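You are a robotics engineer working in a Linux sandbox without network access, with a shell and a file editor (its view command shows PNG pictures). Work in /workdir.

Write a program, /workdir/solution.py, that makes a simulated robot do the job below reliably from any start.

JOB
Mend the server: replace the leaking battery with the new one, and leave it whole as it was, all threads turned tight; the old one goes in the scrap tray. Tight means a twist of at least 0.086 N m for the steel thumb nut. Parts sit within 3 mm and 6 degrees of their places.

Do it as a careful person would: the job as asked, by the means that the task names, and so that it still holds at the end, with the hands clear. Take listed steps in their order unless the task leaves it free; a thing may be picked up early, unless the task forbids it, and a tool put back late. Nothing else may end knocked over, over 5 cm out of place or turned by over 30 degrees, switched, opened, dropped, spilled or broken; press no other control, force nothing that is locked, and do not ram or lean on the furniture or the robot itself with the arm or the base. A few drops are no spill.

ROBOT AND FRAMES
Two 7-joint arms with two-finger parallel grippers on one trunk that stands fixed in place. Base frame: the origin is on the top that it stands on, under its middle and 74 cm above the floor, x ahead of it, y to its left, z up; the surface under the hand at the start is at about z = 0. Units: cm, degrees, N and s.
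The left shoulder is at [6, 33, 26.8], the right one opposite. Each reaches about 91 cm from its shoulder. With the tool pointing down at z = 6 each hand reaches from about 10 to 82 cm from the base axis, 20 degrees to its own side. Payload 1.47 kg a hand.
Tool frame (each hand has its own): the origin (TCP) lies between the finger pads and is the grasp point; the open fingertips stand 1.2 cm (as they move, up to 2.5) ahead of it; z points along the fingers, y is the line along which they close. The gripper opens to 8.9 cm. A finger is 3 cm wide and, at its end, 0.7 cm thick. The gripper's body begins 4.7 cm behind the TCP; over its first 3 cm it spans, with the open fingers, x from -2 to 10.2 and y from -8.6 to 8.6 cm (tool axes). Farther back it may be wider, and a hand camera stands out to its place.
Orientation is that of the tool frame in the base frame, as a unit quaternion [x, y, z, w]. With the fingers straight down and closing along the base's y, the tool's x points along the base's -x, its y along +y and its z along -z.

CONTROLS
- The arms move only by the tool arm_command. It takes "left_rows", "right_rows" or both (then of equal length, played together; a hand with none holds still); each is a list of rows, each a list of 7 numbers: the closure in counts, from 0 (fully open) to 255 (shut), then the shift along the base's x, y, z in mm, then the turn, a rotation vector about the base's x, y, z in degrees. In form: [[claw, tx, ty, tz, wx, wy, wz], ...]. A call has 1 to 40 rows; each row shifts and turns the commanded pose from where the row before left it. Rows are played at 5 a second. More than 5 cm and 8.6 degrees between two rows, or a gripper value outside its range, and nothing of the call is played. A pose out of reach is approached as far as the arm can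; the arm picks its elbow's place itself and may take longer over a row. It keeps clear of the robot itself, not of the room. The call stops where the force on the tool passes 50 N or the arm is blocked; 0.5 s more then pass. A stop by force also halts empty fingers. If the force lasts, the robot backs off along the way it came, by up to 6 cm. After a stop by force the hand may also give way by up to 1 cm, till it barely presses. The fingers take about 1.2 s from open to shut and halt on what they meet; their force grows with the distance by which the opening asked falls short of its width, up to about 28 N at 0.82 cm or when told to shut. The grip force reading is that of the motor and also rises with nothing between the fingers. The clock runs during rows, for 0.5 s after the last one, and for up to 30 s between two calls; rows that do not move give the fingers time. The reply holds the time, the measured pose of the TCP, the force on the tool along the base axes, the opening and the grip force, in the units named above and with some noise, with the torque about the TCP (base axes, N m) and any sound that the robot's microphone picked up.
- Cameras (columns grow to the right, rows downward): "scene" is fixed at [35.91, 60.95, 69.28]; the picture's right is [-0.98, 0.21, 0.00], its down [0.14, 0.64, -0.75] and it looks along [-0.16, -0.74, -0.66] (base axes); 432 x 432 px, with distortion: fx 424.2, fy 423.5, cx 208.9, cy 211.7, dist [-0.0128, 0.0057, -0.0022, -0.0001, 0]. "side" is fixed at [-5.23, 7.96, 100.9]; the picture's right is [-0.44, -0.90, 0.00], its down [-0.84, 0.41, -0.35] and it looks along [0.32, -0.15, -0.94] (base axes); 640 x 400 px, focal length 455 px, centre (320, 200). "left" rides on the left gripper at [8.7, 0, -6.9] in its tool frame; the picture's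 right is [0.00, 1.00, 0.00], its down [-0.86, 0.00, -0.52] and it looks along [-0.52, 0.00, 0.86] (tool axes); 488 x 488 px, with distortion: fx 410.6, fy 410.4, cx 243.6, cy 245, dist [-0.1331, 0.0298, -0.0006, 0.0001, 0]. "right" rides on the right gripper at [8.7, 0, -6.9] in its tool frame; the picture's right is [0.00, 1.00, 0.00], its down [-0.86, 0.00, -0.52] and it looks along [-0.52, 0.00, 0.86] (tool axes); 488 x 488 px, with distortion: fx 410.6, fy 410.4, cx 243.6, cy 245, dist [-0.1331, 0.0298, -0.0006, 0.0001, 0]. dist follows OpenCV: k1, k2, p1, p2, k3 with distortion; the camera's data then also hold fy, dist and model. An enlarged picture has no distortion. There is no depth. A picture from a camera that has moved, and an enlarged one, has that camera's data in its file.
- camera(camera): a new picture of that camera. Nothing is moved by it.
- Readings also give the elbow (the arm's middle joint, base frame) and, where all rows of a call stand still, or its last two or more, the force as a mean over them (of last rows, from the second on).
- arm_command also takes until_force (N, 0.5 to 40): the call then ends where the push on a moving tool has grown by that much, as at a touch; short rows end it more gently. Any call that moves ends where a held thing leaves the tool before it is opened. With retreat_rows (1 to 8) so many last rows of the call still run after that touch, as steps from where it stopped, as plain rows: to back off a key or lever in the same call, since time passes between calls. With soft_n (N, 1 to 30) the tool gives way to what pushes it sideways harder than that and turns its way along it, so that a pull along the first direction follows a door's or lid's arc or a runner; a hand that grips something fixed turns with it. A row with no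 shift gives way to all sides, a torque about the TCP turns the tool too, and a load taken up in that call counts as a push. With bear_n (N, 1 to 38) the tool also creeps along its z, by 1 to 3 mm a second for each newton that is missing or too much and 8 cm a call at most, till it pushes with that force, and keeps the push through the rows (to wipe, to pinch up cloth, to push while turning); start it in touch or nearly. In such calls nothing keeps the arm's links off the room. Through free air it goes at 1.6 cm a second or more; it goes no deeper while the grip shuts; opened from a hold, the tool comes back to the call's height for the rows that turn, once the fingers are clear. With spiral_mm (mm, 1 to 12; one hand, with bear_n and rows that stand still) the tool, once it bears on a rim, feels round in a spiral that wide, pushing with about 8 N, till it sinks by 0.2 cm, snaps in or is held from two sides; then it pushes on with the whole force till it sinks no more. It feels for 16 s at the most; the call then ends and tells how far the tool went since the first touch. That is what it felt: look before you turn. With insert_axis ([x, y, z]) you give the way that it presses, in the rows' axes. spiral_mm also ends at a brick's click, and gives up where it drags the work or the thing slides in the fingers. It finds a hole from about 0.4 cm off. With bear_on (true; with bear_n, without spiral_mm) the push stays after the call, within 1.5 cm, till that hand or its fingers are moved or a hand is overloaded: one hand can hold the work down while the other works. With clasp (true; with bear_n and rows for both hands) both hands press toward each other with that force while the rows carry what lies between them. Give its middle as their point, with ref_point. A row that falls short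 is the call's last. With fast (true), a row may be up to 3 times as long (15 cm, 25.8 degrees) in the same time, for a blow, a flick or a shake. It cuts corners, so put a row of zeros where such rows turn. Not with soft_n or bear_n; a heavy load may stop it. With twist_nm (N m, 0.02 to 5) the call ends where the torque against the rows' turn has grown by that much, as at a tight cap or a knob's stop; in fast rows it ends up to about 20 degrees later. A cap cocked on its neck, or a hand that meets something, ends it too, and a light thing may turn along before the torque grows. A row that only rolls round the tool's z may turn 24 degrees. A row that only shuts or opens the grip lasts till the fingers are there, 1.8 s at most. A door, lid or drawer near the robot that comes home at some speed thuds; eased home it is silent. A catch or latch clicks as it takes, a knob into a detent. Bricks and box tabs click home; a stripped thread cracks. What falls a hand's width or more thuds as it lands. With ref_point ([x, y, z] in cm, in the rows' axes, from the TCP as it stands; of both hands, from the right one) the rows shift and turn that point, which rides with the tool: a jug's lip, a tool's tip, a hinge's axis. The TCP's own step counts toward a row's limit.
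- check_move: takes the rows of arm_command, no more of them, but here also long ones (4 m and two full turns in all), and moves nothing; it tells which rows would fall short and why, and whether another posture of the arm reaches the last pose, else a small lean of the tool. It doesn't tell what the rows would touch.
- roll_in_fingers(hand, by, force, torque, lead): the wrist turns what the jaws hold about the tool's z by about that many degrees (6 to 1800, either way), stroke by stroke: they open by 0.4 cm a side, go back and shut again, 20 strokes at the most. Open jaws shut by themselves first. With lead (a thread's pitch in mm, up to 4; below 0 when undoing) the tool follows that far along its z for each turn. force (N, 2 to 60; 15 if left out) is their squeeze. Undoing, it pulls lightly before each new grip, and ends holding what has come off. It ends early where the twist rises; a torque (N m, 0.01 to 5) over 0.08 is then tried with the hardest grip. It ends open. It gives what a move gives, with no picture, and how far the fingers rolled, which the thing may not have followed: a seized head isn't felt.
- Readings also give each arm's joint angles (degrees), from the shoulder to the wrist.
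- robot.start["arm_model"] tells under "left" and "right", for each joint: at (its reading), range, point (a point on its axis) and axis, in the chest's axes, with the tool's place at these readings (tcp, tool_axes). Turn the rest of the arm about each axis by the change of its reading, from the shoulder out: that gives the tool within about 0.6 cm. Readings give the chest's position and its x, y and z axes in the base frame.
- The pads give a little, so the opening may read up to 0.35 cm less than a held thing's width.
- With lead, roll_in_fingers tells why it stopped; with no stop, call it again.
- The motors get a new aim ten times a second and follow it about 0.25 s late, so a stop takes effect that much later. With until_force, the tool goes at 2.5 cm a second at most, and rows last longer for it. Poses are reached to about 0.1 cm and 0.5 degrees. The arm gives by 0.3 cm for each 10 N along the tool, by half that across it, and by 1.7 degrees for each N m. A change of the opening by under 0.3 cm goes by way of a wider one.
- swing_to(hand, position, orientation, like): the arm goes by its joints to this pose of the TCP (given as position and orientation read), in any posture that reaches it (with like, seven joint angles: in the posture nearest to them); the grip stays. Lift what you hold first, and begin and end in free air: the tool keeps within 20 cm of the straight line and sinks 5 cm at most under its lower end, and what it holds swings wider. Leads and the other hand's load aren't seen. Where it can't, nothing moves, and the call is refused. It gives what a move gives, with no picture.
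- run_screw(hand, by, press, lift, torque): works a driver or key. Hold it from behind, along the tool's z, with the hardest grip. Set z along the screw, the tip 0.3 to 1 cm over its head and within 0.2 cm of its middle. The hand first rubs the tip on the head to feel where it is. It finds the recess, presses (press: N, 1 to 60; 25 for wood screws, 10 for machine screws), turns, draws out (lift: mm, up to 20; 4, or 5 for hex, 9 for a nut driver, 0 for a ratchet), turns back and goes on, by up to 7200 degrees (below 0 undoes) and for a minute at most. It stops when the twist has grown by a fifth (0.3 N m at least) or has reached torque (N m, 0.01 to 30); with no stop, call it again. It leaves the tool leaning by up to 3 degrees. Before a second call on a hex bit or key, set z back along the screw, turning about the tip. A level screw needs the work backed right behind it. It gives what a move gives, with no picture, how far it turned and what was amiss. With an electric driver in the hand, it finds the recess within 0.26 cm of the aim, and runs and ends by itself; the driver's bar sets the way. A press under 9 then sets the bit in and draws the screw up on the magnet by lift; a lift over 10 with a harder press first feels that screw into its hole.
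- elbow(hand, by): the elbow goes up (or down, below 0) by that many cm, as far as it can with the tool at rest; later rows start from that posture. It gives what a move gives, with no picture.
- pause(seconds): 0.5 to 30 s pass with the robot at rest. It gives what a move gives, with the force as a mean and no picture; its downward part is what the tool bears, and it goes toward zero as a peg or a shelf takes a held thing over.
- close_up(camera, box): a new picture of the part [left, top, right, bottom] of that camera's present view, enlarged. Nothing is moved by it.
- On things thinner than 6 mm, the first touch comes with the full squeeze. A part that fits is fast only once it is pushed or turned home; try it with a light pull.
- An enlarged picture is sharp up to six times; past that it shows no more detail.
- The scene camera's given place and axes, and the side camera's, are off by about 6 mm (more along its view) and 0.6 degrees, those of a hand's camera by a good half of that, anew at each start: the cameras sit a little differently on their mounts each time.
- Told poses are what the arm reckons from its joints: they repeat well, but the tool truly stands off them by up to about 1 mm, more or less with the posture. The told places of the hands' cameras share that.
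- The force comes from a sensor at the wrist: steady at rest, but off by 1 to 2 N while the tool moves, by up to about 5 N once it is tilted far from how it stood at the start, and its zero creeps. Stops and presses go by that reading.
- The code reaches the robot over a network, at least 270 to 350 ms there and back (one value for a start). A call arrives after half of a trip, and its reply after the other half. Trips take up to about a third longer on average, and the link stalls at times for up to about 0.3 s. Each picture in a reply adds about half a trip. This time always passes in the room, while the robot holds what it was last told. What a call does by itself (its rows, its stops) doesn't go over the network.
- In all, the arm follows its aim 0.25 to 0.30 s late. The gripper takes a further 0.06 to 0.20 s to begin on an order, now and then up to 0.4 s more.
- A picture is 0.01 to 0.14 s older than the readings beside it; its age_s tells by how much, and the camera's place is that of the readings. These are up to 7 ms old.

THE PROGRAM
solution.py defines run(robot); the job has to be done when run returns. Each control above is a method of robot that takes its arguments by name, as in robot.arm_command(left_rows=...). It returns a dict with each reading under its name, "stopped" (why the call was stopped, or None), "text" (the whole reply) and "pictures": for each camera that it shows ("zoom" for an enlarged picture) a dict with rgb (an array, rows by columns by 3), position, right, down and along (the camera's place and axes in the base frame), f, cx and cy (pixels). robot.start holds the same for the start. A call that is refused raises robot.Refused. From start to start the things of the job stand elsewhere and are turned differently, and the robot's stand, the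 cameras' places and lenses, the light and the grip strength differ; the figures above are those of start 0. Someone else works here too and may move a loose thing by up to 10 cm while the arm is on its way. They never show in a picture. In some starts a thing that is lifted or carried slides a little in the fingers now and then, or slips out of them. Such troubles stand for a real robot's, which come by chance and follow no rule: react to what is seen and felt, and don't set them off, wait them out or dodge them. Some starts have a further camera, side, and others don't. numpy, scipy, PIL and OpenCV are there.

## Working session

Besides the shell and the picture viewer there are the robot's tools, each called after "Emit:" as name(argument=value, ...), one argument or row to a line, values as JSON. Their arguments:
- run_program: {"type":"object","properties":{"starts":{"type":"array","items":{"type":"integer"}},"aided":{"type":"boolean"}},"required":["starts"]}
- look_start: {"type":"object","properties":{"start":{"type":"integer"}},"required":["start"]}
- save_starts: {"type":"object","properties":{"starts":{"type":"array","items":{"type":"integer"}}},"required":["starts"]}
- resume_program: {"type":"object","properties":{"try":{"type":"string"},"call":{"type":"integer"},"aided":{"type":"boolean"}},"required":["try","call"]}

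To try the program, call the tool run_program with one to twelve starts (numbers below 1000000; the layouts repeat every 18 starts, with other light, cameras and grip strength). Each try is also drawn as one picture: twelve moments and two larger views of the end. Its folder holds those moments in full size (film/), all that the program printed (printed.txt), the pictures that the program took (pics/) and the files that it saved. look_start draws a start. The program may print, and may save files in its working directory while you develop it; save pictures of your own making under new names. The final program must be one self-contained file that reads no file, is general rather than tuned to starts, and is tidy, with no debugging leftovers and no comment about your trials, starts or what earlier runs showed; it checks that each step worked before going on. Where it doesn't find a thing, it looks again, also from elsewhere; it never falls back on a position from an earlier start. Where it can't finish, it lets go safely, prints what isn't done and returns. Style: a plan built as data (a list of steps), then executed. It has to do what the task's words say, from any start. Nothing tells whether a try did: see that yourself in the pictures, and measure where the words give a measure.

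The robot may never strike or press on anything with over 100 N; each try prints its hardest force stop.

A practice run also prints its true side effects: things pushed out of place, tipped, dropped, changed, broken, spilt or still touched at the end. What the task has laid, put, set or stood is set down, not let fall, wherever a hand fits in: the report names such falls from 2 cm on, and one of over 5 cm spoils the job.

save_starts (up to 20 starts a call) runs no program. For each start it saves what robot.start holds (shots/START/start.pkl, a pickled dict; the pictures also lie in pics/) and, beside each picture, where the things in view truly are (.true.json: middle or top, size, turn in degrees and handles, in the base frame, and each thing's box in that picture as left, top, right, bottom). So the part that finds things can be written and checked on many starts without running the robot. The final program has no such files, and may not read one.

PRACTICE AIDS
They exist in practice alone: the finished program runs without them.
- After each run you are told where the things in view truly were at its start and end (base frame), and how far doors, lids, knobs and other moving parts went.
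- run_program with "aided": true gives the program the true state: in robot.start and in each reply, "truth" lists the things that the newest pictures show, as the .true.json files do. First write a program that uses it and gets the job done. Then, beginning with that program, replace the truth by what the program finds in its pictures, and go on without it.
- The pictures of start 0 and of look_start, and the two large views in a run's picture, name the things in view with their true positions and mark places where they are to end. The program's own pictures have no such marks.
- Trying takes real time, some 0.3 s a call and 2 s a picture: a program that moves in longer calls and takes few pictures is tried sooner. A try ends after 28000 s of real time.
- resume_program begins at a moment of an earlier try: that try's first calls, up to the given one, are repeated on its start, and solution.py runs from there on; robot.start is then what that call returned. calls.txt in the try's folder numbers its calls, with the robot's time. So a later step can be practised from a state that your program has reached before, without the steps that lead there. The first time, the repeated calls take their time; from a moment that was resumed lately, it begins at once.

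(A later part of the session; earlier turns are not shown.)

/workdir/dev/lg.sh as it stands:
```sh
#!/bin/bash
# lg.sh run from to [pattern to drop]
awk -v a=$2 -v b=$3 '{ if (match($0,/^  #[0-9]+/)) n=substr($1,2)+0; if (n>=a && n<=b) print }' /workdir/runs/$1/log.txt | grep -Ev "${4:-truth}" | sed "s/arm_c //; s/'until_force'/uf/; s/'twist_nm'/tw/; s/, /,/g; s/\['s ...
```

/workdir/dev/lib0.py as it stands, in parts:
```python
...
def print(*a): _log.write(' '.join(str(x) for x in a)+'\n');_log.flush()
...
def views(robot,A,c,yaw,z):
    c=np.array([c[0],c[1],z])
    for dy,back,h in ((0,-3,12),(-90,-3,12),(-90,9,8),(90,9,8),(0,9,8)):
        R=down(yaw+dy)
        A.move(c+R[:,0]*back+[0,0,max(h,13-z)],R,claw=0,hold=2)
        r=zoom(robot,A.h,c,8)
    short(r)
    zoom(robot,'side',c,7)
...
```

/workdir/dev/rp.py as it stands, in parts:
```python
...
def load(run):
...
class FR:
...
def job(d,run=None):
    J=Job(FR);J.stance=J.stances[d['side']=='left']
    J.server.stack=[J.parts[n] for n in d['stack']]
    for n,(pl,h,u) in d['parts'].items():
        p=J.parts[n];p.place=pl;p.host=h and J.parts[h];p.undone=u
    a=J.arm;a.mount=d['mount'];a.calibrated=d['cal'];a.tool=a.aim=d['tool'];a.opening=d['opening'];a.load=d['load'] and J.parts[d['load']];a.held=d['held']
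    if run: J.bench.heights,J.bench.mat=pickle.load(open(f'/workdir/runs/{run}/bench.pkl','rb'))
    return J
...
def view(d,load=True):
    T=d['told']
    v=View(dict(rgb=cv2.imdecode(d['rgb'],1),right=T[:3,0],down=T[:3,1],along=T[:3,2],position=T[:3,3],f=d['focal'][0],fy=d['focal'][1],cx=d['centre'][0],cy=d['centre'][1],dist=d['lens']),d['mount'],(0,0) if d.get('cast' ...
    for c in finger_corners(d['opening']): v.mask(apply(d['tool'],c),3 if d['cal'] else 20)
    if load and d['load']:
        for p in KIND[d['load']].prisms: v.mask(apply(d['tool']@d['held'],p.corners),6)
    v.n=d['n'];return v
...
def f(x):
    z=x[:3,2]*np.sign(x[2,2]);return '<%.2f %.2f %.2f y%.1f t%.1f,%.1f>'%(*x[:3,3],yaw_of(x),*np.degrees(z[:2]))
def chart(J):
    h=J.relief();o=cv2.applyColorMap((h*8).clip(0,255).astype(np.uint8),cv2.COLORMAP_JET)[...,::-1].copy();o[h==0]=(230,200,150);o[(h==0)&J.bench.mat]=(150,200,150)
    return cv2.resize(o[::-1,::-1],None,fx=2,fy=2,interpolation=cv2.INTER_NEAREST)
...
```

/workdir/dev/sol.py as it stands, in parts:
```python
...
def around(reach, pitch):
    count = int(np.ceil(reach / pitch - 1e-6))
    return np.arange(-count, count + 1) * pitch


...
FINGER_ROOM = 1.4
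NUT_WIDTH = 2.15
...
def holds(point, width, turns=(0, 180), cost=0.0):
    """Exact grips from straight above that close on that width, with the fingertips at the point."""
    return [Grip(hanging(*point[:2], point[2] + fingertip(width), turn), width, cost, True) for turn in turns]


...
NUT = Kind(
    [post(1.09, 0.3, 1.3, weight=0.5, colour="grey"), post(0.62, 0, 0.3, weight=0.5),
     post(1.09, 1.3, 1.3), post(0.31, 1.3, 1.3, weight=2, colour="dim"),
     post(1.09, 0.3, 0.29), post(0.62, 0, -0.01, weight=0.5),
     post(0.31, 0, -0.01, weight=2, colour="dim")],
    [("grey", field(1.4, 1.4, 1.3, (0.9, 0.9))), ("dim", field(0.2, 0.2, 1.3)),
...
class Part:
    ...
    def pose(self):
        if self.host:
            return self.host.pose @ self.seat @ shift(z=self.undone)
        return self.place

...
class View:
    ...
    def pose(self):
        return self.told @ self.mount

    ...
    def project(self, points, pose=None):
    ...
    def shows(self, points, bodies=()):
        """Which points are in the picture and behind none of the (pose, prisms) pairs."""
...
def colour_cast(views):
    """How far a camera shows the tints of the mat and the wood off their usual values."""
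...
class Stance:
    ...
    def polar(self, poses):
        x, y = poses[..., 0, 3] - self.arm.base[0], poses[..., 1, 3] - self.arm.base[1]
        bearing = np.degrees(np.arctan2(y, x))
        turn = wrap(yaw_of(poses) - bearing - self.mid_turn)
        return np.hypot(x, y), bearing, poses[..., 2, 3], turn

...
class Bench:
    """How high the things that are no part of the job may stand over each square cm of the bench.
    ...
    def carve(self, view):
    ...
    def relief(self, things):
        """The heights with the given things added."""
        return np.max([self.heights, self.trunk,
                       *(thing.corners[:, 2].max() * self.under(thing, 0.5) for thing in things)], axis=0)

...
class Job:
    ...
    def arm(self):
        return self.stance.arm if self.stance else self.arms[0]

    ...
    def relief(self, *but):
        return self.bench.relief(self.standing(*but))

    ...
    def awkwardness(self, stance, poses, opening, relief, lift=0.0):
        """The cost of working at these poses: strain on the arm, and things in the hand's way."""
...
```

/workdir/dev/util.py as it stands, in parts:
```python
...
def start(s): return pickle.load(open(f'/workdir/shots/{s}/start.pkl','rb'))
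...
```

View /workdir/runs/047_start257/film.png

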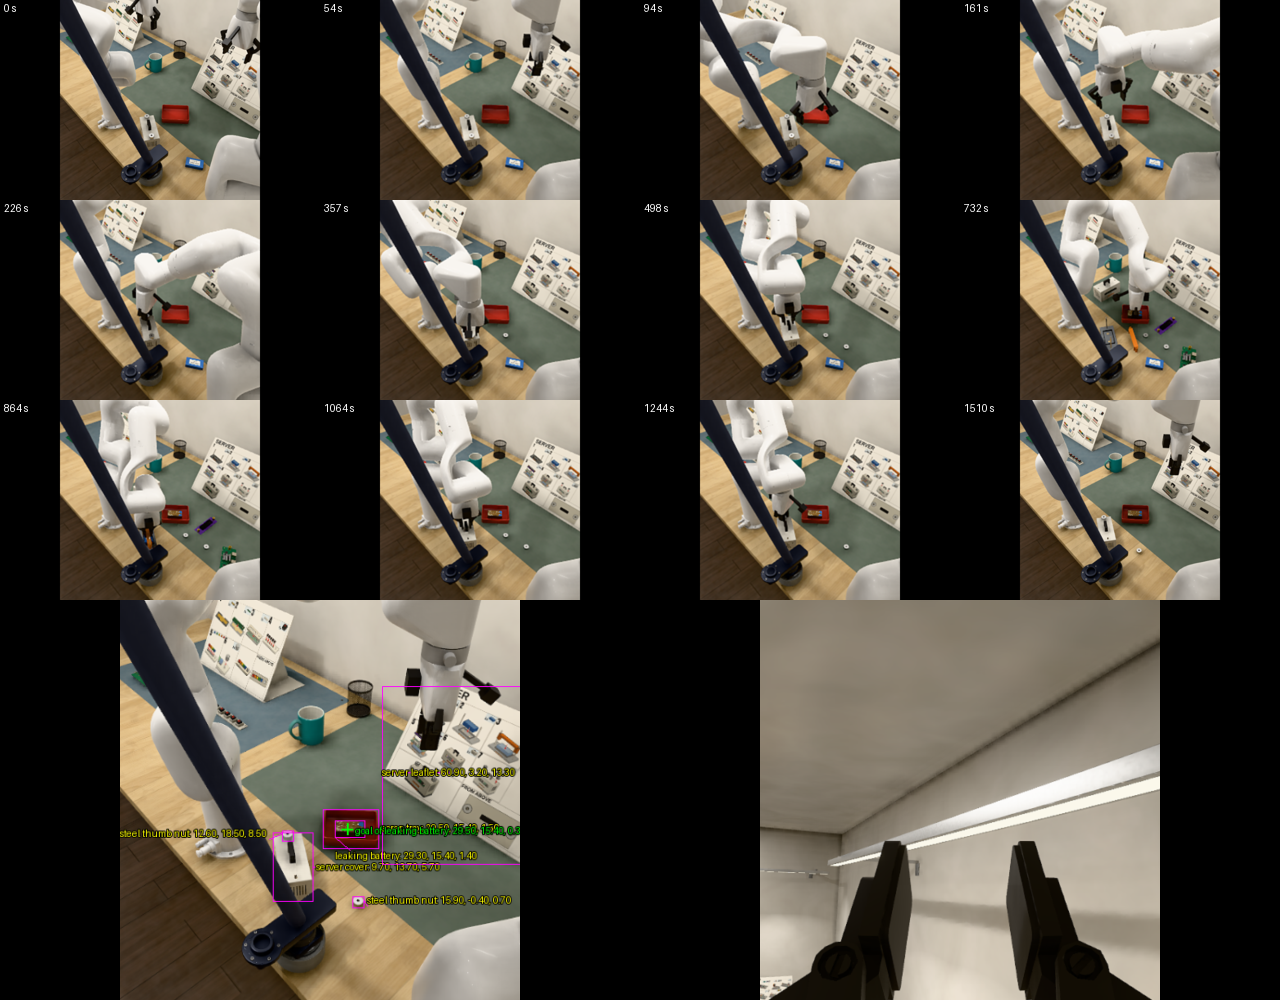

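```bash
cd /workdir/dev; cat > t36.py <<'EOF'
from rp import *
r='047_start257';D=load(r)
d=D[max(k for k in D if k<708)]
J=job(d,r);nut=J.parts['right nut']
print(f(J.server.pose))
rel=J.relief(J.server)
print('x -4..14 rows, y 0..22 cols');print(rel[15-4:15+15,100:123].astype(int))
for s in J.stances:
    radius,bearing,height,_=s.polar(J.server.pose@nut.seat@NUT.holds[0].pose)
    poses=s.pose(radius,bearing,height,around(150,10))
    print(s.arm.side,s.flip,'%.1f %.0f'%(radius,bearing));print(J.awkwardness(s,poses,NUT_WIDTH+FINGER_ROOM,rel,5).round(0));print(J.awkwardness(s,poses,NUT_WIDTH+FINGER_ROOM,rel*0,5).round(0))
EOF
python t36.py; P='sightings|truth|camer|colour_sh'; W=210 ./lg.sh 047_start257 474 496 "$P"
```

```text
<9.67 13.79 0.04 y-120.7 t-0.0,-0.1>
x -4..14 rows, y 0..22 cols
[[36 36 36 36 14 14 14 14 14  0  0  0  0  0  0  0  0  0  0  0  0  0  0]
 [36 36 36 36 36 14 14 14 14 14  0  0  0  0  0  0  0  0  0  0  0  0  0]
 [36 36 36 36 36 14 14 14 14 14  0  0  0  0  0  0  0  0  0  0  0  0  0]
 [36 36 36 36 36 14 14 14 14 14  0  0  0  0  0  0  0  0  0  0  0  0  0]
 [14 14 14 36 14 14 14 14 14 14  0  0  0  0  0  0  0  0  0  0  0  0  0]
 [14 14 14 14 14 14 14 14 14 14  0  0  0  0  0  0  0  0  0  0  0  0  0]
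 [14 14 14 14 14 14 14 14 14 14  0  0  0  0  0  0  0  0  0  0  0  0  0]
 [14 14 14 14 14 14 14 14 14 14  0  0  0  0  0  0  0  0  0  0  0  0  0]
 [14 14 14 14 14 14 14 14 14  0  0  0  0  0  0  0  0  0  0  0  0  0  0]
 [14 14 14 14 14 14 14  0  0  0  0  0  0  0  0  0  0  0  0  0  0  0  0]
 [14 14 14 14 14 14  0  0  0  0  0  0  0  0  0  0  0  0  0  0  0  0  0]
 [ 0  0  0  0  0  0  0  0  0  0  0  0  0  0  0  0  0  0  0  0  0  0  0]
 [ 0  0  0  0  0  0  0  0  0  0  0  0  0  0  0  0  0  0  0  0  0  0  0]
 [ 0  0  0  0  0  0  0  0  0  0  0  0  0  0  0  0  0  0  0  0  0  0  0]
 [ 0  0  0  0  0  0  0  0  0  0  0  0  0  0  0  0  0  0  0  0  0  0  0]
 [ 0  0  0  0  0  0  0  0  0  0  0  0  0  0  0  0  0  0  0  0  0  0  0]
 [ 0  0  0  0  0  0  0  0  0  0  0  0  0  0  0  0  0  0  0  0  0  0  0]
 [ 0  0  0  0  0  0  0  0  0  0  0  0  0  0  0  0  0  0  0  0  0  0  0]
 [ 0  0  0  0  0  0  0  0  0  0  0  0  0  0  0  0  0  0  0  0  0  0  0]]
right 0 42.1 89
[inf inf inf inf inf inf inf inf inf inf inf inf inf inf inf inf inf inf inf inf inf inf inf inf inf inf inf inf inf inf inf]
[inf inf inf inf inf inf inf inf inf inf inf inf inf inf inf inf inf inf inf inf inf inf inf inf inf inf inf inf inf inf inf]
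left 0 24.0 -88
[42. 42. 42. 42. 42. 42. 42. 42. 42. 42. 42. 42. 42. 42. 42. 42. 42. 42. 42. 42. 42. 42. 42. 42. 42. 42.  2.  2.  2.  2. 42.]
[1. 1. 1. 1. 1. 1. 1. 1. 1. 1. 1. 1. 1. 1. 1. 1. 1. 1. 1. 1. 1. 1. 1. 1. 1. 1. 1. 1. 1. 1. 1.]
right 1 42.1 89
[inf inf inf inf inf inf inf inf inf inf inf inf inf inf inf inf inf inf inf inf inf inf inf inf inf inf inf inf inf inf inf]
[inf inf inf inf inf inf inf inf inf inf inf inf inf inf inf inf inf inf inf inf inf inf inf inf inf inf inf inf inf inf inf]
left 1 24.0 -88
[inf inf inf inf inf inf inf inf inf inf inf inf inf inf inf inf inf inf inf inf inf inf inf inf inf inf inf inf inf inf inf]
[inf inf inf inf inf inf inf inf inf inf inf inf inf inf inf inf inf inf inf inf inf inf inf inf inf inf inf inf inf inf inf]
right -1 42.1 89
[inf inf inf inf inf inf inf inf inf inf inf inf inf inf inf inf inf inf inf inf inf inf inf inf inf inf inf inf inf inf inf]
[inf inf inf inf inf inf inf inf inf inf inf inf inf inf inf inf inf inf inf inf inf inf inf inf inf inf inf inf inf inf inf]
left -1 24.0 -88
[inf inf inf inf inf inf inf inf inf inf inf inf inf inf inf inf inf inf inf inf inf inf inf inf inf inf inf inf inf inf inf]
[inf inf inf inf inf inf inf inf inf inf inf inf inf inf inf inf inf inf inf inf inf inf inf inf inf inf inf inf inf inf inf]
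  #474 t896 l 3 {uf: 5} <27.41 -15.84 4.71 y120.1 T179.9> w 3.01 F [0.7,0.7,-1.2] Tz 0.0 q [44,64,49,66,133,-69,33] el [23,11,37]  
 = lifts -> True 
 > insert main board <0.00 0.00 3.80 y0.0 t0.0,0.0> 0
 > inspect server <10.94 13.18 7.00 y-30.0 T180.0>
  #477 t902 l 24  <10.91 13.25 16.33 y-29.9 T179.7> w 3.01 F [0.2,0.7,-0.8] Tz 0.02 q [-12,57,123,153,133,-74,-66] el [29,33,45]  
 = fit v478 P19 <10.25 13.58 0.00 y-120.0 t0.0,0.0> -> (<10.32 13.63 0.00 y-120.3 t0.0,-0.0> 0.67) 
 > poise <10.32 13.63 3.80 y-120.3 t0.0,-0.0> 5.30
  #480 t904 l 2  <10.90 13.18 13.88 y-29.8 T179.8> w 3.01 F [0.5,0.7,-0.9] Tz 0.01 q [-12,55,120,155,130,-70,-65] el [29,33,46]  
  #481 t906 l 3 {uf: 9.0} <10.99 13.29 13.47 y-30.3 T179.7> w 3.01 F [0.4,0.7,-0.9] Tz 0.02 q [-12,55,119,155,130,-69,-66] el [29,33,46]  
 = HOLD main board <-0.80 0.00 3.23 y90.0 T180.0> change [0. 0. 0. 0. 0. 0.] None
  #484 t909 l 4 {uf: 9.0} <11.00 13.27 12.31 y-30.3 T179.8> w 3.01 F [0.6,0.8,-0.8] Tz 0.01 q [-11,55,117,156,128,-68,-65] el [29,33,46]  
  #485 t910 l 1  <11.00 13.27 12.32 y-30.3 T179.7> w 3.01 F [0.5,0.6,-0.9] Tz 0.01 q [-11,55,117,156,128,-68,-65] el [29,33,46]  
  #486 t912 l 39 {uf: 3.0} <11.04 13.24 11.97 y-30.3 T179.8> w 3.01 F [1.2,0.6,-0.2] Tz 0.05 q [-11,54,116,156,128,-67,-64] el [29,33,46] STOP in row 5 (left hand): the force on the tool changed by as much as w
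 = lower <10.32 13.63 3.80 y-120.3 t0.0,-0.0> -0.45 -> 4.95 
  #487 t919 l 33 {'bear_n': 4.0} <10.98 13.23 9.35 y-30.4 T179.8> w 3.01 F [0.2,0.5,-1.0] Tz 0.0 q [-9,52,111,159,124,-62,-62] el [28,32,46]  
  #488 t920 l 1  <10.99 13.22 9.37 y-30.4 T179.8> w 3.01 F [0.4,0.6,-1.0] Tz 0.0 q [-9,52,111,159,124,-62,-62] el [28,32,46]  
  #489 t925 l 19 {uf: 6.0} <11.05 13.18 7.05 y-30.4 T179.7> w 3.01 F [0.5,0.8,0.1] Tz 0.0 q [-7,50,106,160,119,-58,-60] el [28,31,47] STOP in row 18 (left hand): the force on the tool changed by as much as was 
 = lower <10.31 13.62 3.80 y-120.4 t-0.2,0.1> -0.45 6.00 -> 0.02 
  #490 t926 l 1  <11.05 13.18 7.04 y-30.4 T179.7> w 4.41 F [0.6,0.6,-0.2] Tz 0.02 q [-7,50,106,160,119,-58,-60] el [28,31,47]  
  #491 t928 l 2  <10.98 13.31 12.56 y-30.4 T179.7> w 4.41 F [0.3,0.7,-0.4] Tz 0.01 q [-12,55,118,156,128,-68,-65] el [29,33,46]  
 > inspect server <11.04 13.19 0.00 y-30.4 T179.7>
  #494 t931 l 5  <10.99 13.29 12.54 y-30.4 T179.7> w 8.86 F [0.3,0.6,-0.3] Tz 0.0 q [-11,55,117,156,129,-68,-65] el [29,33,46]  
 = fit v495 P28 <10.17 13.72 0.00 y-120.3 t0.0,0.0> -> (<10.21 13.70 -0.02 y-120.4 t-0.0,0.0> 0.49) 
 = fit v495 P9 <10.21 13.70 3.78 y-120.4 t-0.0,0.0> -> (<10.17 13.71 3.72 y-120.2 t0.3,0.4> 0.71) 
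 = sits main board -> True 
== STEP put back the drive board call 495
 = choose drive board -> 2.54 False leftF G2.2E <10.21 13.70 5.98 y-120.4 t-0.0,0.0> True 
 > adopt leftF
 > calibrate drive board
 > inspect drive board <36.00 1.41 3.00 y180.0 T180.0>
```

```bash
cd /workdir/dev; cat > t37.py <<'EOF'
from rp import *
ims=[]
for r in ('047_start257','047_start264','047_start252'):
    D=load(r);sc=[]
    for k,d in D.items():
        v=view(d);P=np.array([(0,0,0),(0,0,10),(6,0,0),(0,8,0),(0,-8,0),(-6,0,0)])
        sc.append((v.shows(P).mean()-norm(v.pose[:3,3])/400,k))
    sc.sort(reverse=True);got=[]
    for s,k in sc:
        if all(norm(D[k]['told'][:3,3]-D[g]['told'][:3,3])>12 for g in got): got.append(k)
        if len(got)==2:break
    for k in got:
        v=view(D[k]);o=v.rgb.astype(np.uint8).copy();a=np.radians(np.arange(0,360,4))
        for z,c in ((0,(255,0,0)),(14,(255,255,0))):
            for u in v.project(np.c_[7*np.cos(a),10*np.sin(a),a*0+z]): cv2.circle(o,tuple(int(x) for x in u),1,c,-1)
        print(r,k,v.pose[:3,3]);ims.append(o)
cv2.imwrite('/tmp/trunk.png',np.vstack([np.hstack(ims[0::2]),np.hstack(ims[1::2])])[...,::-1])
EOF
python t37.py
```

```text
047_start257 99 [14.17 20.6  30.61]
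047_start257 33 [44.18  4.82 40.15]
047_start264 143 [  1.23 -13.01  30.44]
047_start264 167 [ 20.67 -14.05  23.54]
047_start252 81 [19.83 12.46 30.39]
047_start252 49 [44.13  4.78 40.04]
```

View /tmp/trunk.png

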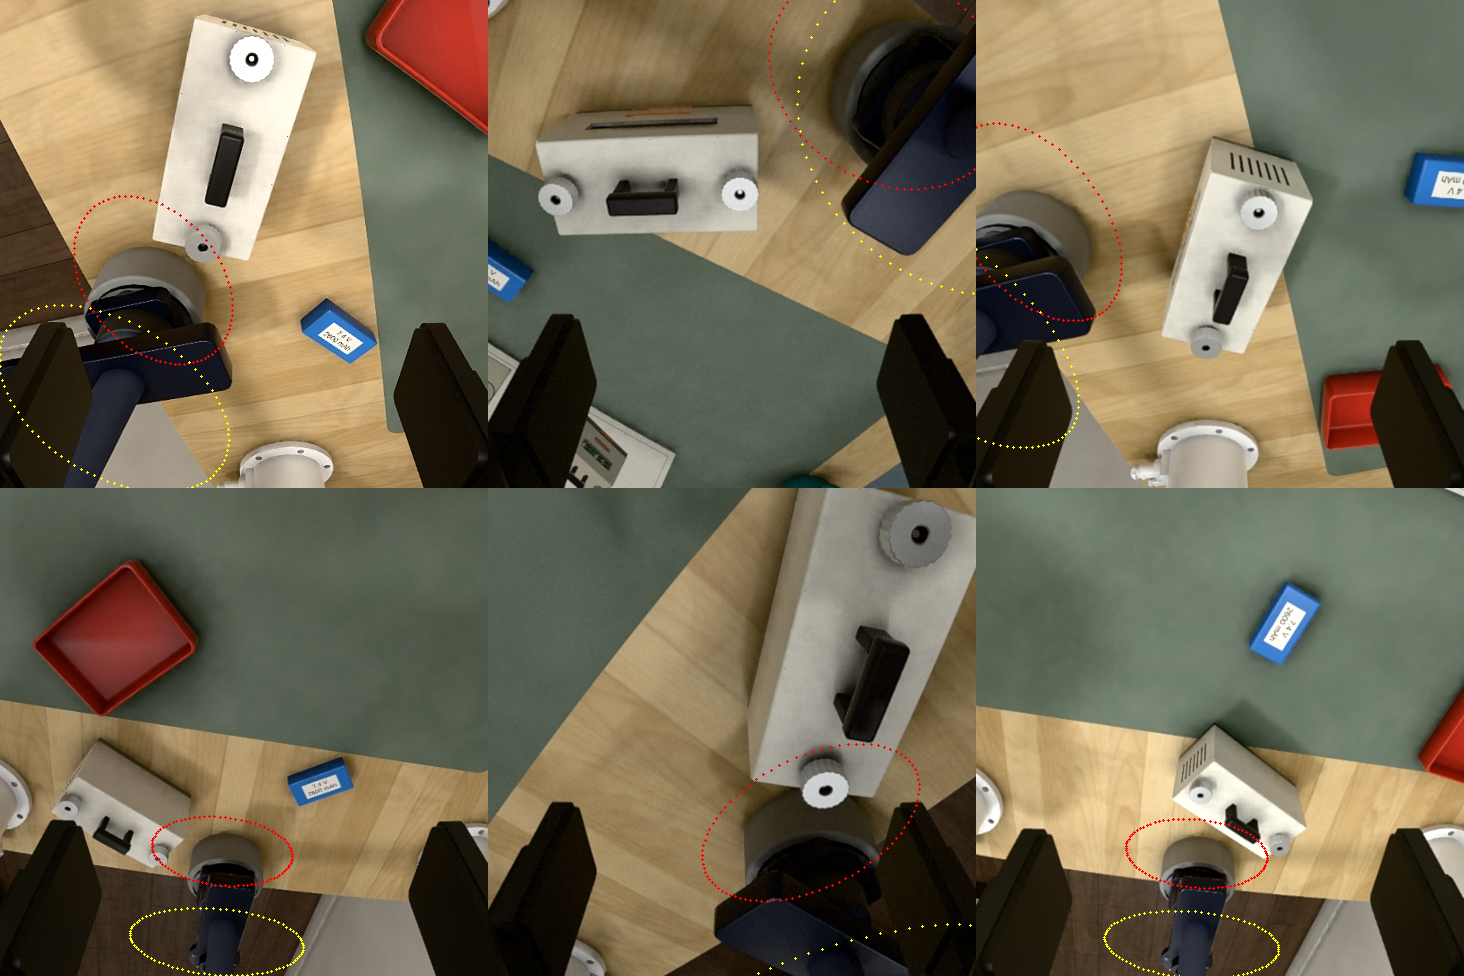

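```bash
cd /workdir/dev; python - <<'EOF'
import glob,pickle,numpy as np
print({tuple(np.round(np.ravel(pickle.load(open(f,'rb'))['chest axes'])[:2],2)) for f in glob.glob('../shots/*/start.pkl')})
EOF
grep -h "trunk" old/*/4_arm.py | sort | uniq -c
P='truth|camer|colour_sh'; W=200 ./lg.sh 047_start263 0 200 "$P" | grep -vE "^  #[0-9]+ t" | cut -c1-170 | head -70
```

```text
{(np.float64(1.0), np.float64(-0.0))}
     12                             (elbow_y - right_limit) / 2, (norm(past_trunk, axis=-1) - 10) / 4,
     12         past_trunk = self.arm.base + heading * np.clip(-heading @ self.arm.base, 0, out)[..., None]
     12         return np.max([self.heights, self.trunk,
     12         self.trunk = 14.0 * (norm(self.places / (7, 10), axis=2) < 1)
== STEP find the server,the new battery and the scrap tray call 0
 > adopt rightN
 > adopt rightN
 > adopt leftN
 > adopt leftN
 = sightings v5,8,11,14,17,24,27 server (25 0) -> (<22.00 -36.50 0.00 y84.0 t0.0,0.0> <31.00 60.00 0.00 y168.0 t0.0,0.0> <75.00 9.50 0.00 y108.0 t0.0,0.0> <27.50 -43.00 0
 = fit v36 P55 <21.89 -37.59 0.00 y84.0 t0.0,0.0> -> (<21.94 -37.57 0.01 y86.0 t-0.0,-0.0> 0.61) 
 = fit v11 P55 <21.49 -36.45 0.00 y84.0 t0.0,0.0> -> (<21.38 -36.57 -0.02 y84.7 t0.1,0.0> 0.76) 
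 = found <21.38 -36.57 -0.02 y84.7 t0.1,0.0> -> None 
 = sightings v5,8,11,14,17,24,27 scrap tray (25 0) -> (<29.00 -57.00 0.00 y12.0 t0.0,0.0> <33.00 36.00 0.00 y90.0 t0.0,0.0> <33.00 32.00 0.00 y84.0 t0.0,0.0>) (1.0s)
!! SETBACK the scrap tray is nowhere to be seen
 > recover the scrap tray is nowhere to be seen
 > adopt rightN
 > adopt rightN
 > adopt leftN
 > adopt leftN
 = sightings v61,64,67,70,73,80,83 server (25 0) -> (<22.00 -37.00 0.00 y78.0 t0.0,0.0> <30.50 60.50 0.00 y0.0 t0.0,0.0> <59.00 -24.00 0.00 y90.0 t0.0,0.0> <28.00 -41.50 
 = fit v64 P55 <21.61 -36.39 0.00 y82.4 t0.0,0.0> -> (<21.70 -36.72 -0.03 y84.6 t0.1,0.0> 0.77) 
 = fit v92 P55 <21.89 -37.54 0.00 y87.6 t0.0,0.0> -> (<21.94 -37.43 0.01 y85.8 t-0.0,-0.0> 0.62) 
 = found <21.70 -36.72 -0.03 y84.6 t0.1,0.0> -> None 
 = sightings v61,64,67,70,73,80,83 scrap tray (25 0) -> (<29.00 -57.00 0.00 y12.0 t0.0,0.0> <32.50 35.50 0.00 y90.0 t0.0,0.0> <72.00 53.00 0.00 y0.0 t0.0,0.0>) (1.0s)
 = fit v64 P2 <29.00 -57.00 0.00 y6.3 t0.0,0.0> -> (<28.93 -57.23 -0.01 y9.3 t0.0,-0.0> 0.66) 
 = fit v92 P2 <29.28 -58.33 0.00 y5.8 t0.0,0.0> -> (<29.35 -58.60 0.00 y8.8 t0.0,0.0> 0.77) 
 = found <29.35 -58.60 0.00 y8.8 t0.0,0.0> -> None 
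 = sightings v61,64,67,70,73,80,83 new battery (25 0) -> (<10.00 -52.50 0.00 y0.0 t0.0,0.0> <16.00 -51.50 0.00 y162.0 t0.0,0.0> <26.00 36.50 0.00 y18.0 t0.0,0.0> <56.50 6
 = fit v64 P2 <10.00 -51.22 0.00 y0.0 t0.0,0.0> -> (<10.11 -51.26 -0.00 y-3.3 t0.0,0.0> 0.75) 
 = fit v92 P2 <10.00 -52.50 0.00 y0.0 t0.0,0.0> -> (<10.08 -52.63 -0.00 y-2.2 t-0.0,-0.0> 0.85) 
 = found <10.08 -52.63 -0.00 y-2.2 t-0.0,-0.0> -> None 
 > adopt rightN
 > calibrate server
!! SETBACK the right hand has no room round the server
 > recover the right hand has no room round the server
 > adopt rightN
 > adopt rightN
 > adopt leftN
 > adopt leftN
 = sightings v132,135,138,141,144,151,154 server (25 0) -> (<22.00 -36.50 0.00 y78.0 t0.0,0.0> <-5.00 -27.00 0.00 y162.0 t0.0,0.0> <3.00 42.50 0.00 y12.0 t0.0,0.0> <59.00
 = fit v138 P55 <21.50 -36.39 0.00 y82.4 t0.0,0.0> -> (<21.51 -36.66 -0.02 y84.6 t0.1,0.0> 0.77) 
 = fit v163 P55 <21.66 -38.10 0.00 y82.7 t0.0,0.0> -> (<21.58 -37.79 0.01 y84.3 t0.0,-0.0> 0.63) 
 = found <21.51 -36.66 -0.02 y84.6 t0.1,0.0> -> None 
 = sightings v132,135,138,141,144,151,154 scrap tray (25 0) -> (<27.50 -56.00 0.00 y96.0 t0.0,0.0> <33.00 32.00 0.00 y84.0 t0.0,0.0> <33.00 36.00 0.00 y90.0 t0.0,0.0>) 
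!! SETBACK the scrap tray is nowhere to be seen
 > recover the scrap tray is nowhere to be seen
 > adopt rightN
 > adopt rightN
```

```bash
cd /workdir/dev; P='truth|camer|colour_sh|fit|sightings|found'; W=200 ./lg.sh 047_start263 0 30 "$P" | cut -c1-150 | head -20;  W=200 ./lg.sh 047_start263 105 125 "$P" | cut -c1-170;  W=200 ./lg.sh 047_start263 225 350 "$P" | grep -vE "^  #[0-9]+ t" | cut -c1-170 | head -50; for r in ../runs/0{37,38,39,42,44}_*; do n=${r##*start}; if [ $((n%18)) = 11 ]; then echo $r; grep -h setbacks $r/printed.txt | cut -c1-300; grep limit $r/log.txt | head -1| cut -c1-20; fi; done
cat > t38.py <<'EOF'
from rp import *
r='047_start263';D=load(r)
J=job(D[max(D)])
for p in J.parts.values(): p.place=None
ims=[]
for k in D:
    if k<=52: J.bench.carve(view(D[k]))
print(J.bench.right_limit,(J.bench.heights[norm(J.bench.places-(29,-57),axis=2)<12]==0).sum())
ks=[k for k in D if k<=52];print(ks)
ims=[cv2.resize(view(D[k]).rgb.astype(np.uint8),(244,244)) for k in ks]
c=np.zeros((244,488,3),np.uint8);h=chart(J);c[:h.shape[0],:h.shape[1]]=h;ims=ims+[c[:,:244]*0]*(16-len(ims))+[c[:,:244],c[:,244:]]
cv2.imwrite('/tmp/a.png',np.vstack([np.hstack(ims[i:i+6]) for i in (0,6,12)])[...,::-1])
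EOF
python t38.py
```

```text
== STEP find the server,the new battery and the scrap tray call 0
 > adopt rightN
  #1 t4 swing l 0  <12.71 21.31 114.68 y119.8 T43.9> w 8.88 F [-0.7,0.4,-1.5] Tz 0.03 q [47,-7,5,19,10,31,-2] el [7,31,57]  
  #2 t7 swing r 0  <35.70 -3.23 32.99 y44.8 T179.7> w 8.88 F [-0.2,0.0,0.0] Tz 0.0 q [44,-11,1,112,0,79,0] el [5,-33,57]  
  #4 t12 r 18  <35.70 -3.28 32.99 y155.0 T179.5> w 8.88 F [0.4,0.0,0.1] Tz 0.0 q [51,-11,-6,112,-1,80,-109] el [6,-34,57]  
  #7 t16 r 11  <35.70 -3.24 32.97 y100.1 T179.5> w 8.88 F [0.3,-0.6,-0.3] Tz 0.0 q [46,-11,-1,112,0,79,-55] el [6,-34,57]  
  #10 t20 r 11  <35.69 -3.23 32.99 y45.0 T179.6> w 8.88 F [0.3,0.1,0.1] Tz 0.01 q [44,-12,1,113,0,79,0] el [5,-34,57]  
  #13 t23 r 11  <35.70 -3.25 33.04 y-9.9 T179.6> w 8.88 F [0.0,-0.1,0.4] Tz 0.0 q [38,-12,6,113,1,79,54] el [5,-33,57]  
  #16 t27 r 11  <35.74 -3.29 33.00 y-64.7 T179.5> w 8.88 F [0.2,-0.1,0.1] Tz 0.0 q [32,-12,12,112,2,79,108] el [5,-33,56]  
 > adopt rightN
 > adopt leftN
  #19 t33 r 18  <35.71 -3.26 32.97 y45.0 T179.7> w 8.88 F [0.3,0.2,0.1] Tz 0.0 q [40,-12,4,113,1,79,-1] el [5,-33,57]  
  #20 t36 swing r 0  <12.73 -21.28 114.66 y-119.9 T44.2> w 8.88 F [-1.5,2.0,0.5] Tz -0.27 q [54,-7,2,21,6,31,-1] el [7,-32,56]  
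  #21 t39 swing l 0  <35.67 3.32 32.98 y-44.8 T179.7> w 8.88 F [-0.2,0.3,0.1] Tz -0.01 q [42,-12,2,113,0,79,0] el [5,33,57]  
  #23 t43 l 18  <35.68 3.29 33.06 y-155.0 T179.7> w 8.88 F [0.0,0.1,0.1] Tz -0.01 q [50,-12,-4,112,-1,79,-109] el [6,34,57]  
  #26 t47 l 11  <35.70 3.31 33.02 y-100.1 T179.9> w 8.88 F [0.0,0.0,0.0] Tz -0.01 q [48,-12,-3,112,-1,79,-54] el [6,34,57]  
  #29 t51 l 11  <35.70 3.30 33.01 y-45.1 T179.8> w 8.88 F [0.1,0.1,0.0] Tz 0.0 q [43,-11,2,112,0,79,0] el [5,33,57]  
  #107 t168 l 11  <41.84 29.89 33.00 y-132.9 T179.9> w 8.88 F [0.0,0.2,0.1] Tz 0.0 q [40,-27,-28,122,-12,82,-116] el [1,41,55]  
 > adopt rightN
  #110 t177 l 16  <35.66 3.27 33.02 y-44.8 T179.8> w 8.88 F [0.1,0.2,-0.4] Tz -0.01 q [37,-12,7,113,2,79,-1] el [5,33,57]  
  #111 t180 swing l 0  <12.71 21.33 114.60 y120.2 T44.3> w 8.88 F [-0.5,0.3,-1.5] Tz 0.03 q [54,-7,2,20,5,32,-1] el [7,31,56]  
  #112 t182 swing r 0  <35.68 -3.33 32.98 y45.1 T179.7> w 8.88 F [0.5,0.5,0.6] Tz 0.0 q [42,-12,3,113,1,79,-1] el [5,-33,57]  
 > calibrate server
  #115 t189 r 26  <27.69 -45.30 23.53 y-105.2 T179.5> w 8.88 F [0.6,0.1,0.5] Tz 0.0 q [-10,-48,-16,153,-12,75,88] el [-12,-31,50]  
  #119 t194 r 13  <31.32 -45.28 23.47 y-74.9 T179.7> w 8.88 F [0.5,0.5,0.8] Tz 0.01 q [-1,-41,-21,149,-14,72,63] el [-10,-35,52]  
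  #123 t198 r 13  <30.55 -42.56 23.52 y-45.0 T179.6> w 8.88 F [0.5,0.3,0.4] Tz 0.01 q [6,-46,-22,151,-16,74,40] el [-12,-37,51]  
!! SETBACK the right hand has no room round the server
 > recover the right hand has no room round the server
  #125 t200 r 1  <30.54 -42.55 23.50 y-45.0 T179.7> w 8.88 F [0.9,-0.1,0.3] Tz 0.01 q [6,-46,-22,151,-16,74,40] el [-12,-37,51]  
 > adopt leftN
 > adopt rightF
 > calibrate server
limit -82.0 casts [array([0.02,0.06]),array([0.02,0.07])]
== STEP push call 283
PUSH new battery 9.3
 > drag new battery
 > adopt rightF
 > find new battery
 > views_round new battery 27
 > adopt rightF
 > calibrate new battery
 = views_round new battery 27 -> v296,300,304,308 
 = run -> (<9.83 -50.36 -0.03 y-3.8 t-1.9,-0.4> 0.72) (4.4s)
 > views_round new battery 12.98 -1
 > adopt rightN
 > calibrate new battery
 = views_round new battery 12.98 -1 -> v317,321,325,329 
 = run -> (<9.81 -50.46 -0.03 y176.1 t-0.3,2.6> 0.48) (4.5s)
 = drag new battery -> True (12.0s)
== STEP unscrew the left nut and lay it aside call 329
 > adopt rightF
 > calibrate server
  #333 CHECK right hand would fall short: row 17 (row 17: the arm would meet the robot's body; short by 1.6 cm and 1.0 degrees; another posture of the arm reaches the las
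  #334 CHECK right hand would fall short: row 19 (row 19: the arm would meet the robot's body; short by 1.6 cm and 0.0 degrees; another posture of the arm reaches the las
  #335 CHECK right hand would fall short: row 19 (row 19: the arm would meet the robot's body; short by 2.1 cm and 0.0 degrees; another posture of the arm reaches the las
  #336 CHECK right hand would fall short: row 19 (row 19: the arm would meet the robot's body; short by 2.2 cm and 0.0 degrees; another posture of the arm reaches the las
  #337 CHECK right hand would fall short: row 19 (row 19: the arm would meet the robot's body; short by 2.3 cm and 0.0 degrees; another posture of the arm reaches the las
  #338 CHECK right hand would fall short: row 19 (row 19: the arm would meet the robot's body; short by 2.2 cm and 0.0 degrees; another posture of the arm reaches the las
  #339 CHECK right hand would fall short: row 19 (row 19: the arm would meet the robot's body; short by 2.2 cm and 0.0 degrees; another posture of the arm reaches the las
  #340 CHECK right hand would fall short: row 19 (row 19: the arm would meet the robot's body; short by 2.2 cm and 0.0 degrees; another posture of the arm reaches the las
  #341 CHECK right hand would fall short: row 19 (row 19: the arm would meet the robot's body; short by 2.0 cm and 0.0 degrees; another posture of the arm reaches the las
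  #342 CHECK right hand would fall short: row 18 (row 18: the arm would meet the robot's body; short by 2.5 cm and 0.0 degrees; another posture of the arm reaches the las
  #343 CHECK right hand would fall short: row 16 (row 16: the arm would meet the robot's body; short by 0.5 cm and 0.0 degrees; another posture of the arm reaches the las
  #344 CHECK right hand would fall short: row 16,17 (row 16: the arm would meet the robot's body; short by 0.5 cm and 0.0 degrees; another posture of the arm reaches the 
  #345 CHECK right hand would fall short: row 17,18 (row 17: the arm would meet the robot's body; short by 0.4 cm and 0.0 degrees; another posture of the arm reaches the 
  #346 CHECK right hand would fall short: row 19 (row 19: the arm would meet the robot's body; short by 0.4 cm and 0.0 degrees; another posture of the arm reaches the las
!! SETBACK the right hand has no room to turn the left nut
 > recover the right hand has no room to turn the left nut
 > adopt rightF
../runs/037_start101
setbacks: ['#362 the leaking battery is not where it was', '#628 the right hand has no room to turn the left nut', '#633 the right hand has no room to turn the left nut'] cpu 52 wall 2022
limit -82.0 casts [a
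../runs/038_start29
setbacks: ['#866 the new battery is nowhere to be seen', '#1191 the hand met something on its way to the main board', '#1200 the main board is not where it was', '#1632 the right hand has no room to turn the left nut'] cpu 598 wall 4589
limit -82.0 casts [a
../runs/039_start29
setbacks: ['#304 the right arm cannot reach there', '#335 the right arm did not get there', '#772 the right arm did not get there', '#810 the right arm did not get there', '#1116 the right hand has no room to turn the left nut'] cpu 342 wall 2928
limit -82.0 casts [a
../runs/042_start227
setbacks: ['#302 the right arm cannot reach there', '#333 the right arm did not get there', '#378 the new battery is not where it was', '#509 the right arm cannot reach there'] cpu 43 wall 2403
limit -81.0 casts [a
../runs/044_start245
setbacks: ['#163 the right hand has no room to turn the left nut', '#409 the leaking battery slipped out of the fingers', '#568 the right arm cannot reach there', '#572 the right arm cannot reach there', '#635 the drive board slipped out of the fingers'] cpu 73 wall 2256
limit -81.0 casts [a
-39.0 125
[5, 8, 11, 14, 17, 24, 27, 30, 33, 36, 39, 42, 45, 48, 52]
```

View /tmp/a.png

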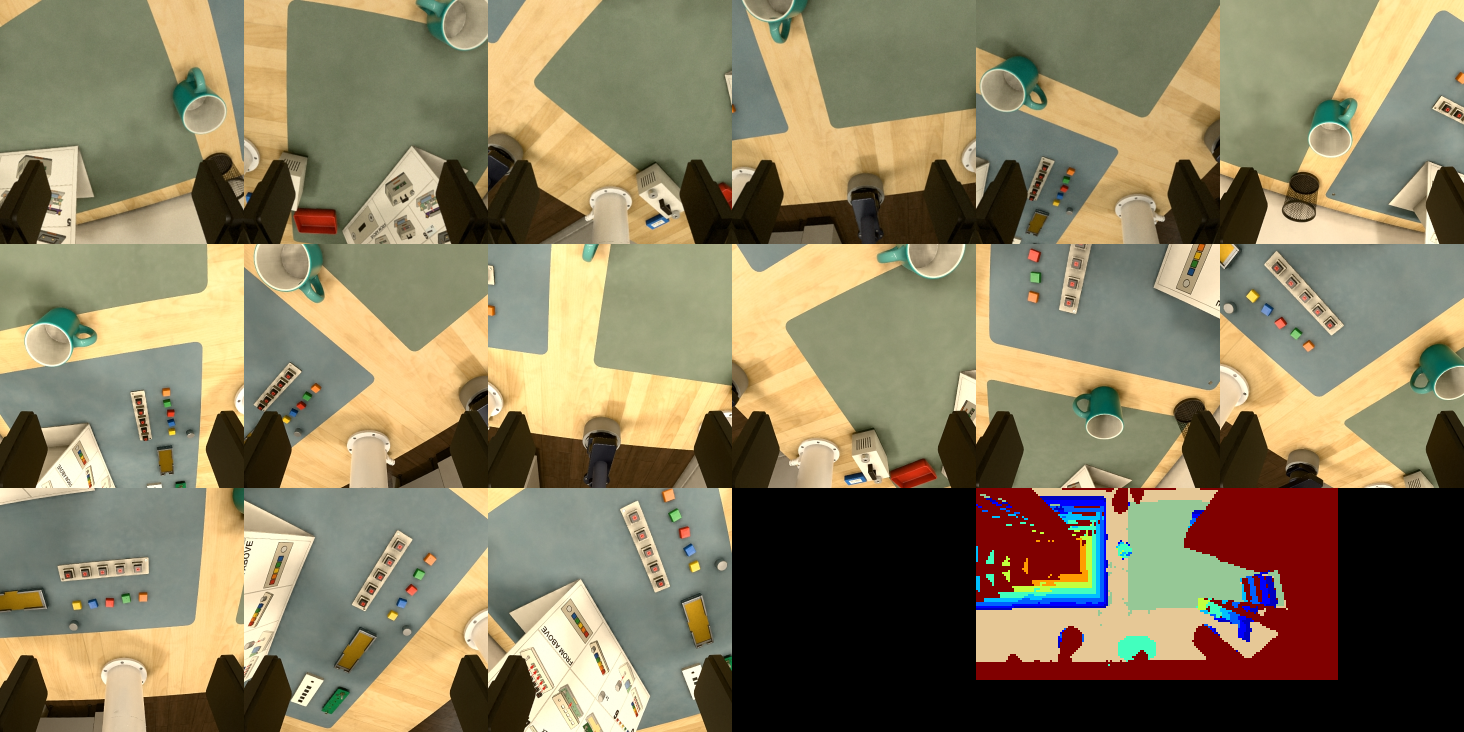

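```bash
cd /workdir/dev; cat > t39.py <<'EOF'
from rp import *
import glob,collections
from multiprocessing import Pool
def one(r):
    ds=[]
    with open(r+'/views.pkl','rb') as f:
        try:
            for _ in range(5): ds.append(pickle.load(f))
        except Exception: return None
    if ds[0]['parts']['server'][0] is not None or any(d['side']!='right' for d in ds): return None
    vs=[view(d) for d in ds];c=colour_cast(vs);B=Bench(Job(FR).arms)
    for v in vs: v.cast=c;B.carve(v)
    ahead, ys = abs(B.places[:, 0, 0] - 30) < 15, B.places[0, :, 1]
    e=lambda m,t:ys[m[ahead].mean(0)>t].min(initial=0)
    return int(r.split('start')[1])%18,[B.right_limit,e(B.heights==0,.6)+12,e(B.heights==0,.45)+12,e(B.heights==0,.3)+12,e(B.mat,.3)-12]
R=collections.defaultdict(list)
with Pool(6) as p:
    for x in p.map(one,[g[:-10] for g in glob.glob('../runs/0[34]*/views.pkl')+glob.glob('../runs/02[5-9]*/views.pkl')]):
        if x:R[x[0]].append(x[1])
for k in sorted(R): print(k,len(R[k]),np.min(R[k],0),np.max(R[k],0))
EOF
nproc; timeout 500 python t39.py
```

```text
2
0 4 [-57. -57. -57. -57. -57.] [-56. -56. -56. -56. -56.]
1 7 [-36. -36. -36. -36. -37.] [-35.5 -35.  -35.  -35.  -36. ]
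2 7 [-46. -46. -46. -46. -46.] [-44. -44. -44. -44. -45.]
3 4 [-46. -46. -46. -46. -46.] [-44. -44. -44. -44. -46.]
4 14 [-60. -60. -61. -62. -70.] [-58. -58. -59. -60. -69.]
5 8 [-40. -40. -40. -40. -42.] [-38. -38. -39. -39. -41.]
6 8 [-45. -45. -45. -45. -46.] [-44. -44. -44. -44. -46.]
7 8 [-40. -40. -40. -40. -42.] [-39. -39. -39. -39. -41.]
8 5 [-60. -60. -61. -62. -66.] [-59. -59. -59. -61. -65.]
9 7 [-35.5 -35.  -35.  -35.  -36. ] [-35.5 -34.  -34.  -34.  -36. ]
10 4 [-59. -59. -60. -61. -66.] [-58. -58. -59. -61. -65.]
11 9 [-60. -60. -60. -62. -85.] [-36. -36. -59. -60. -83.]
12 7 [-60. -60. -61. -62. -66.] [-59. -59. -60. -61. -64.]
13 5 [-45. -45. -45. -45. -46.] [-44. -44. -44. -44. -45.]
14 7 [-46. -46. -46. -46. -47.] [-44. -44. -44. -44. -45.]
15 10 [-59. -59. -60. -62. -76.] [-59. -59. -59. -61. -73.]
16 5 [-50. -50. -50. -51. -51.] [-49. -49. -49. -49. -50.]
17 7 [-36. -36. -36. -36. -37.] [-35.5 -34.  -34.  -34.  -36. ]
```

```bash
cd /workdir/dev; P='truth|camer|colour_sh|fit|sightings'; W=200 ./lg.sh 047_start263 618 660 "$P" | grep -vE "^  #[0-9]+ t" | head -20; grep truth ../runs/047_start263/log.txt | grep -o "('leakbatt[^)]*)" | uniq | tail -2;  grep truth ../runs/047_start261/log.txt | grep -o "('leakbatt[^)]*)" | uniq | tail -2; echo; W=230 ./lg.sh 047_start258 420 566 "$P" | grep -vE "^  #[0-9]+ t.*\]  $" | head -60
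```

```text
 = lifts -> True 
 > inspect scrap tray <29.09 -57.17 3.62 y-170.6 T180.0>
!! SETBACK the leaking battery slipped out of the fingers
 > recover the leaking battery slipped out of the fingers
 > find leaking battery
 > views_round leaking battery 27
 > adopt rightN
 > calibrate leaking battery
 = views_round leaking battery 27 -> v630,634,639,644 
 = run -> (<29.20 -60.71 2.21 y-168.4 T88.9> 0.79) (4.4s)
 > views_round leaking battery 15.07 -1
 > adopt rightN
 > calibrate leaking battery
 = views_round leaking battery 15.07 -1 -> v648,652,656,660 
 = run -> (<29.24 -60.71 2.24 y-168.5 T90.2> 0.74) (4.0s)
 = found <29.24 -60.71 2.24 y-168.5 T90.2> -> None 
== STEP put in the new battery call 660
 = choose new battery -> 3.91 False rightF G3.7E <21.59 -36.40 0.97 y-95.4 t0.0,0.0> True 
 > adopt rightF
('leakbatt', [21.6, -36.4, 2.0], -95.0, 0)
('leakbatt', [29.1, -59.8, 2.3], -168.0, 90)
('leakbatt', [16.0, -15.6, 5.3], -38.0, 0)
('leakbatt', [16.1, -15.6, 1.4], -38.0, 0)

 = lifts -> True 
 > set_down battery clamp <24.00 29.95 0.00 y-120.0 t0.0,0.0>
 > poise <24.00 29.95 0.00 y-120.0 t0.0,0.0> 2.20
 = HOLD battery clamp <0.00 0.00 4.56 y180.0 T180.0> change [0. 0. 0. 0. 0. 0.] None
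  #437 t835 r 21 {uf: 3.0} <24.04 30.00 4.61 y60.3 T179.9> w 1.81 F [0.9,0.4,1.7] Tz -0.01 q [60,50,20,76,-19,57,24] el [17,-10,42] STOP in row 17 (right hand): the force on the tool changed by as much as was asked; the commanded 
 = lower <24.00 29.95 0.00 y-120.0 t0.0,0.0> -0.90 -> 0.05 
== STEP put the leaking battery in the scrap tray call 439
 = choose leaking battery -> inf True None None None False 
 = choose leaking battery -> 42.63 False leftN G3.7E <32.00 45.91 -0.06 y-90.0 t0.0,0.0> False (5.3s)
 > adopt leftN
 > calibrate server
 > inspect server <31.40 13.91 4.41 y-49.5 T180.0>
 > grasp leaking battery G3.7E
  #458 t880 l 19 {uf: 5} <31.34 13.91 10.23 y-49.2 T179.9> w 0.0 F [0.4,0.3,-0.6] Tz 0.02 q [40,-17,-3,158,-2,40,-11] el [3,36,56] STOP in row 15 (left hand): the held thing left the tool; the commanded pose is now the measured on
!! SETBACK the leaking battery slipped out of the fingers
 > recover the leaking battery slipped out of the fingers
 > find leaking battery
 > views_round leaking battery 27
 > adopt leftN
 > calibrate leaking battery
  #476 t910 elbow l 0  <27.80 19.99 27.08 y119.9 T179.7> w 8.8 F [-0.3,0.0,-0.2] Tz 0.01 q [10,-47,15,147,11,80,139] el [-12,35,50]  ['left hand out of reach,approached as far as the arm can: row 1']
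 = views_round leaking battery 27 -> v464,468,472,477 
 = run -> (<31.35 13.89 1.02 y-49.2 t1.3,0.1> 0.76) (4.9s)
 > views_round leaking battery 13.99 -1
 > adopt leftN
 > calibrate leaking battery
 = views_round leaking battery 13.99 -1 -> v481,485,489,493 
 = run -> (<31.38 13.92 0.92 y-49.3 t-0.5,1.0> 0.75) (5.0s)
 = found <31.38 13.92 0.92 y-49.3 t-0.5,1.0> -> None 
 = choose leaking battery -> inf True None None None False 
 = choose leaking battery -> 42.34 False leftN G3.7E <32.00 45.94 -0.06 y-90.0 t0.0,0.0> False (5.9s)
 > adopt leftN
 > calibrate server
 > inspect server <31.36 13.94 4.32 y-49.3 T180.0>
 > grasp leaking battery G3.7E
 = lifts -> True 
 > set_down leaking battery <32.00 45.94 -0.06 y-90.0 t0.0,0.0>
 > poise <32.00 45.94 -0.06 y-90.0 t0.0,0.0> 3.20
 = HOLD leaking battery <0.02 0.00 3.45 y0.0 T180.0> change [0. 0. 0. 0. 0. 0.] None
  #516 t998 l 28 {uf: 3.0} <32.05 45.98 3.42 y-89.8 T180.0> w 3.67 F [0.0,0.7,-0.3] Tz 0.0 q [19,-12,-51,164,-23,25,-100] el [4,38,56] STOP in row 25 (left hand): the force on the tool changed by as much as was asked; the commande
 = lower <32.00 45.94 -0.06 y-90.0 t0.0,0.0> -0.90 -> 0.03 
 = choose leaking battery -> inf True None None None False 
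 = choose leaking battery -> 34.34 False leftN G7.0 <15.13 -29.17 0.31 y-69.8 t-0.0,0.0> True (5.9s)
 > adopt leftN
 > calibrate leaking battery
 > inspect leaking battery <32.05 45.94 2.47 y-0.0 T150.0>
 > grasp leaking battery G7.0
  #529 t1036 l 17 {uf: 9.0} <33.73 45.82 8.30 y-0.2 T151.3> w 8.32 F [-0.6,0.0,1.1] Tz 0.01 q [-9,5,-10,137,-9,66,-13] el [13,35,56] STOP in row 13 (left hand): the force on the tool changed by as much as was asked; the commanded 
!! SETBACK the left hand met something
 > recover the left hand met something
 = choose leaking battery -> inf True None None None False 
 = choose leaking battery -> 37.28 False leftN G3.7 <15.13 -29.17 0.31 y20.2 t-0.0,0.0> True (6.0s)
 > adopt leftN
 > calibrate leaking battery
 > inspect leaking battery <32.05 45.45 3.02 y-90.0 T150.0>
 > grasp leaking battery G3.7
 = lifts -> True 
 > inspect scrap tray <15.40 -29.07 3.36 y20.2 T150.0>
 > set_down leaking battery <15.07 -29.16 0.29 y20.4 t-0.0,0.0>
 > poise <15.07 -29.16 0.29 y20.4 t-0.0,0.0> 3.20
```

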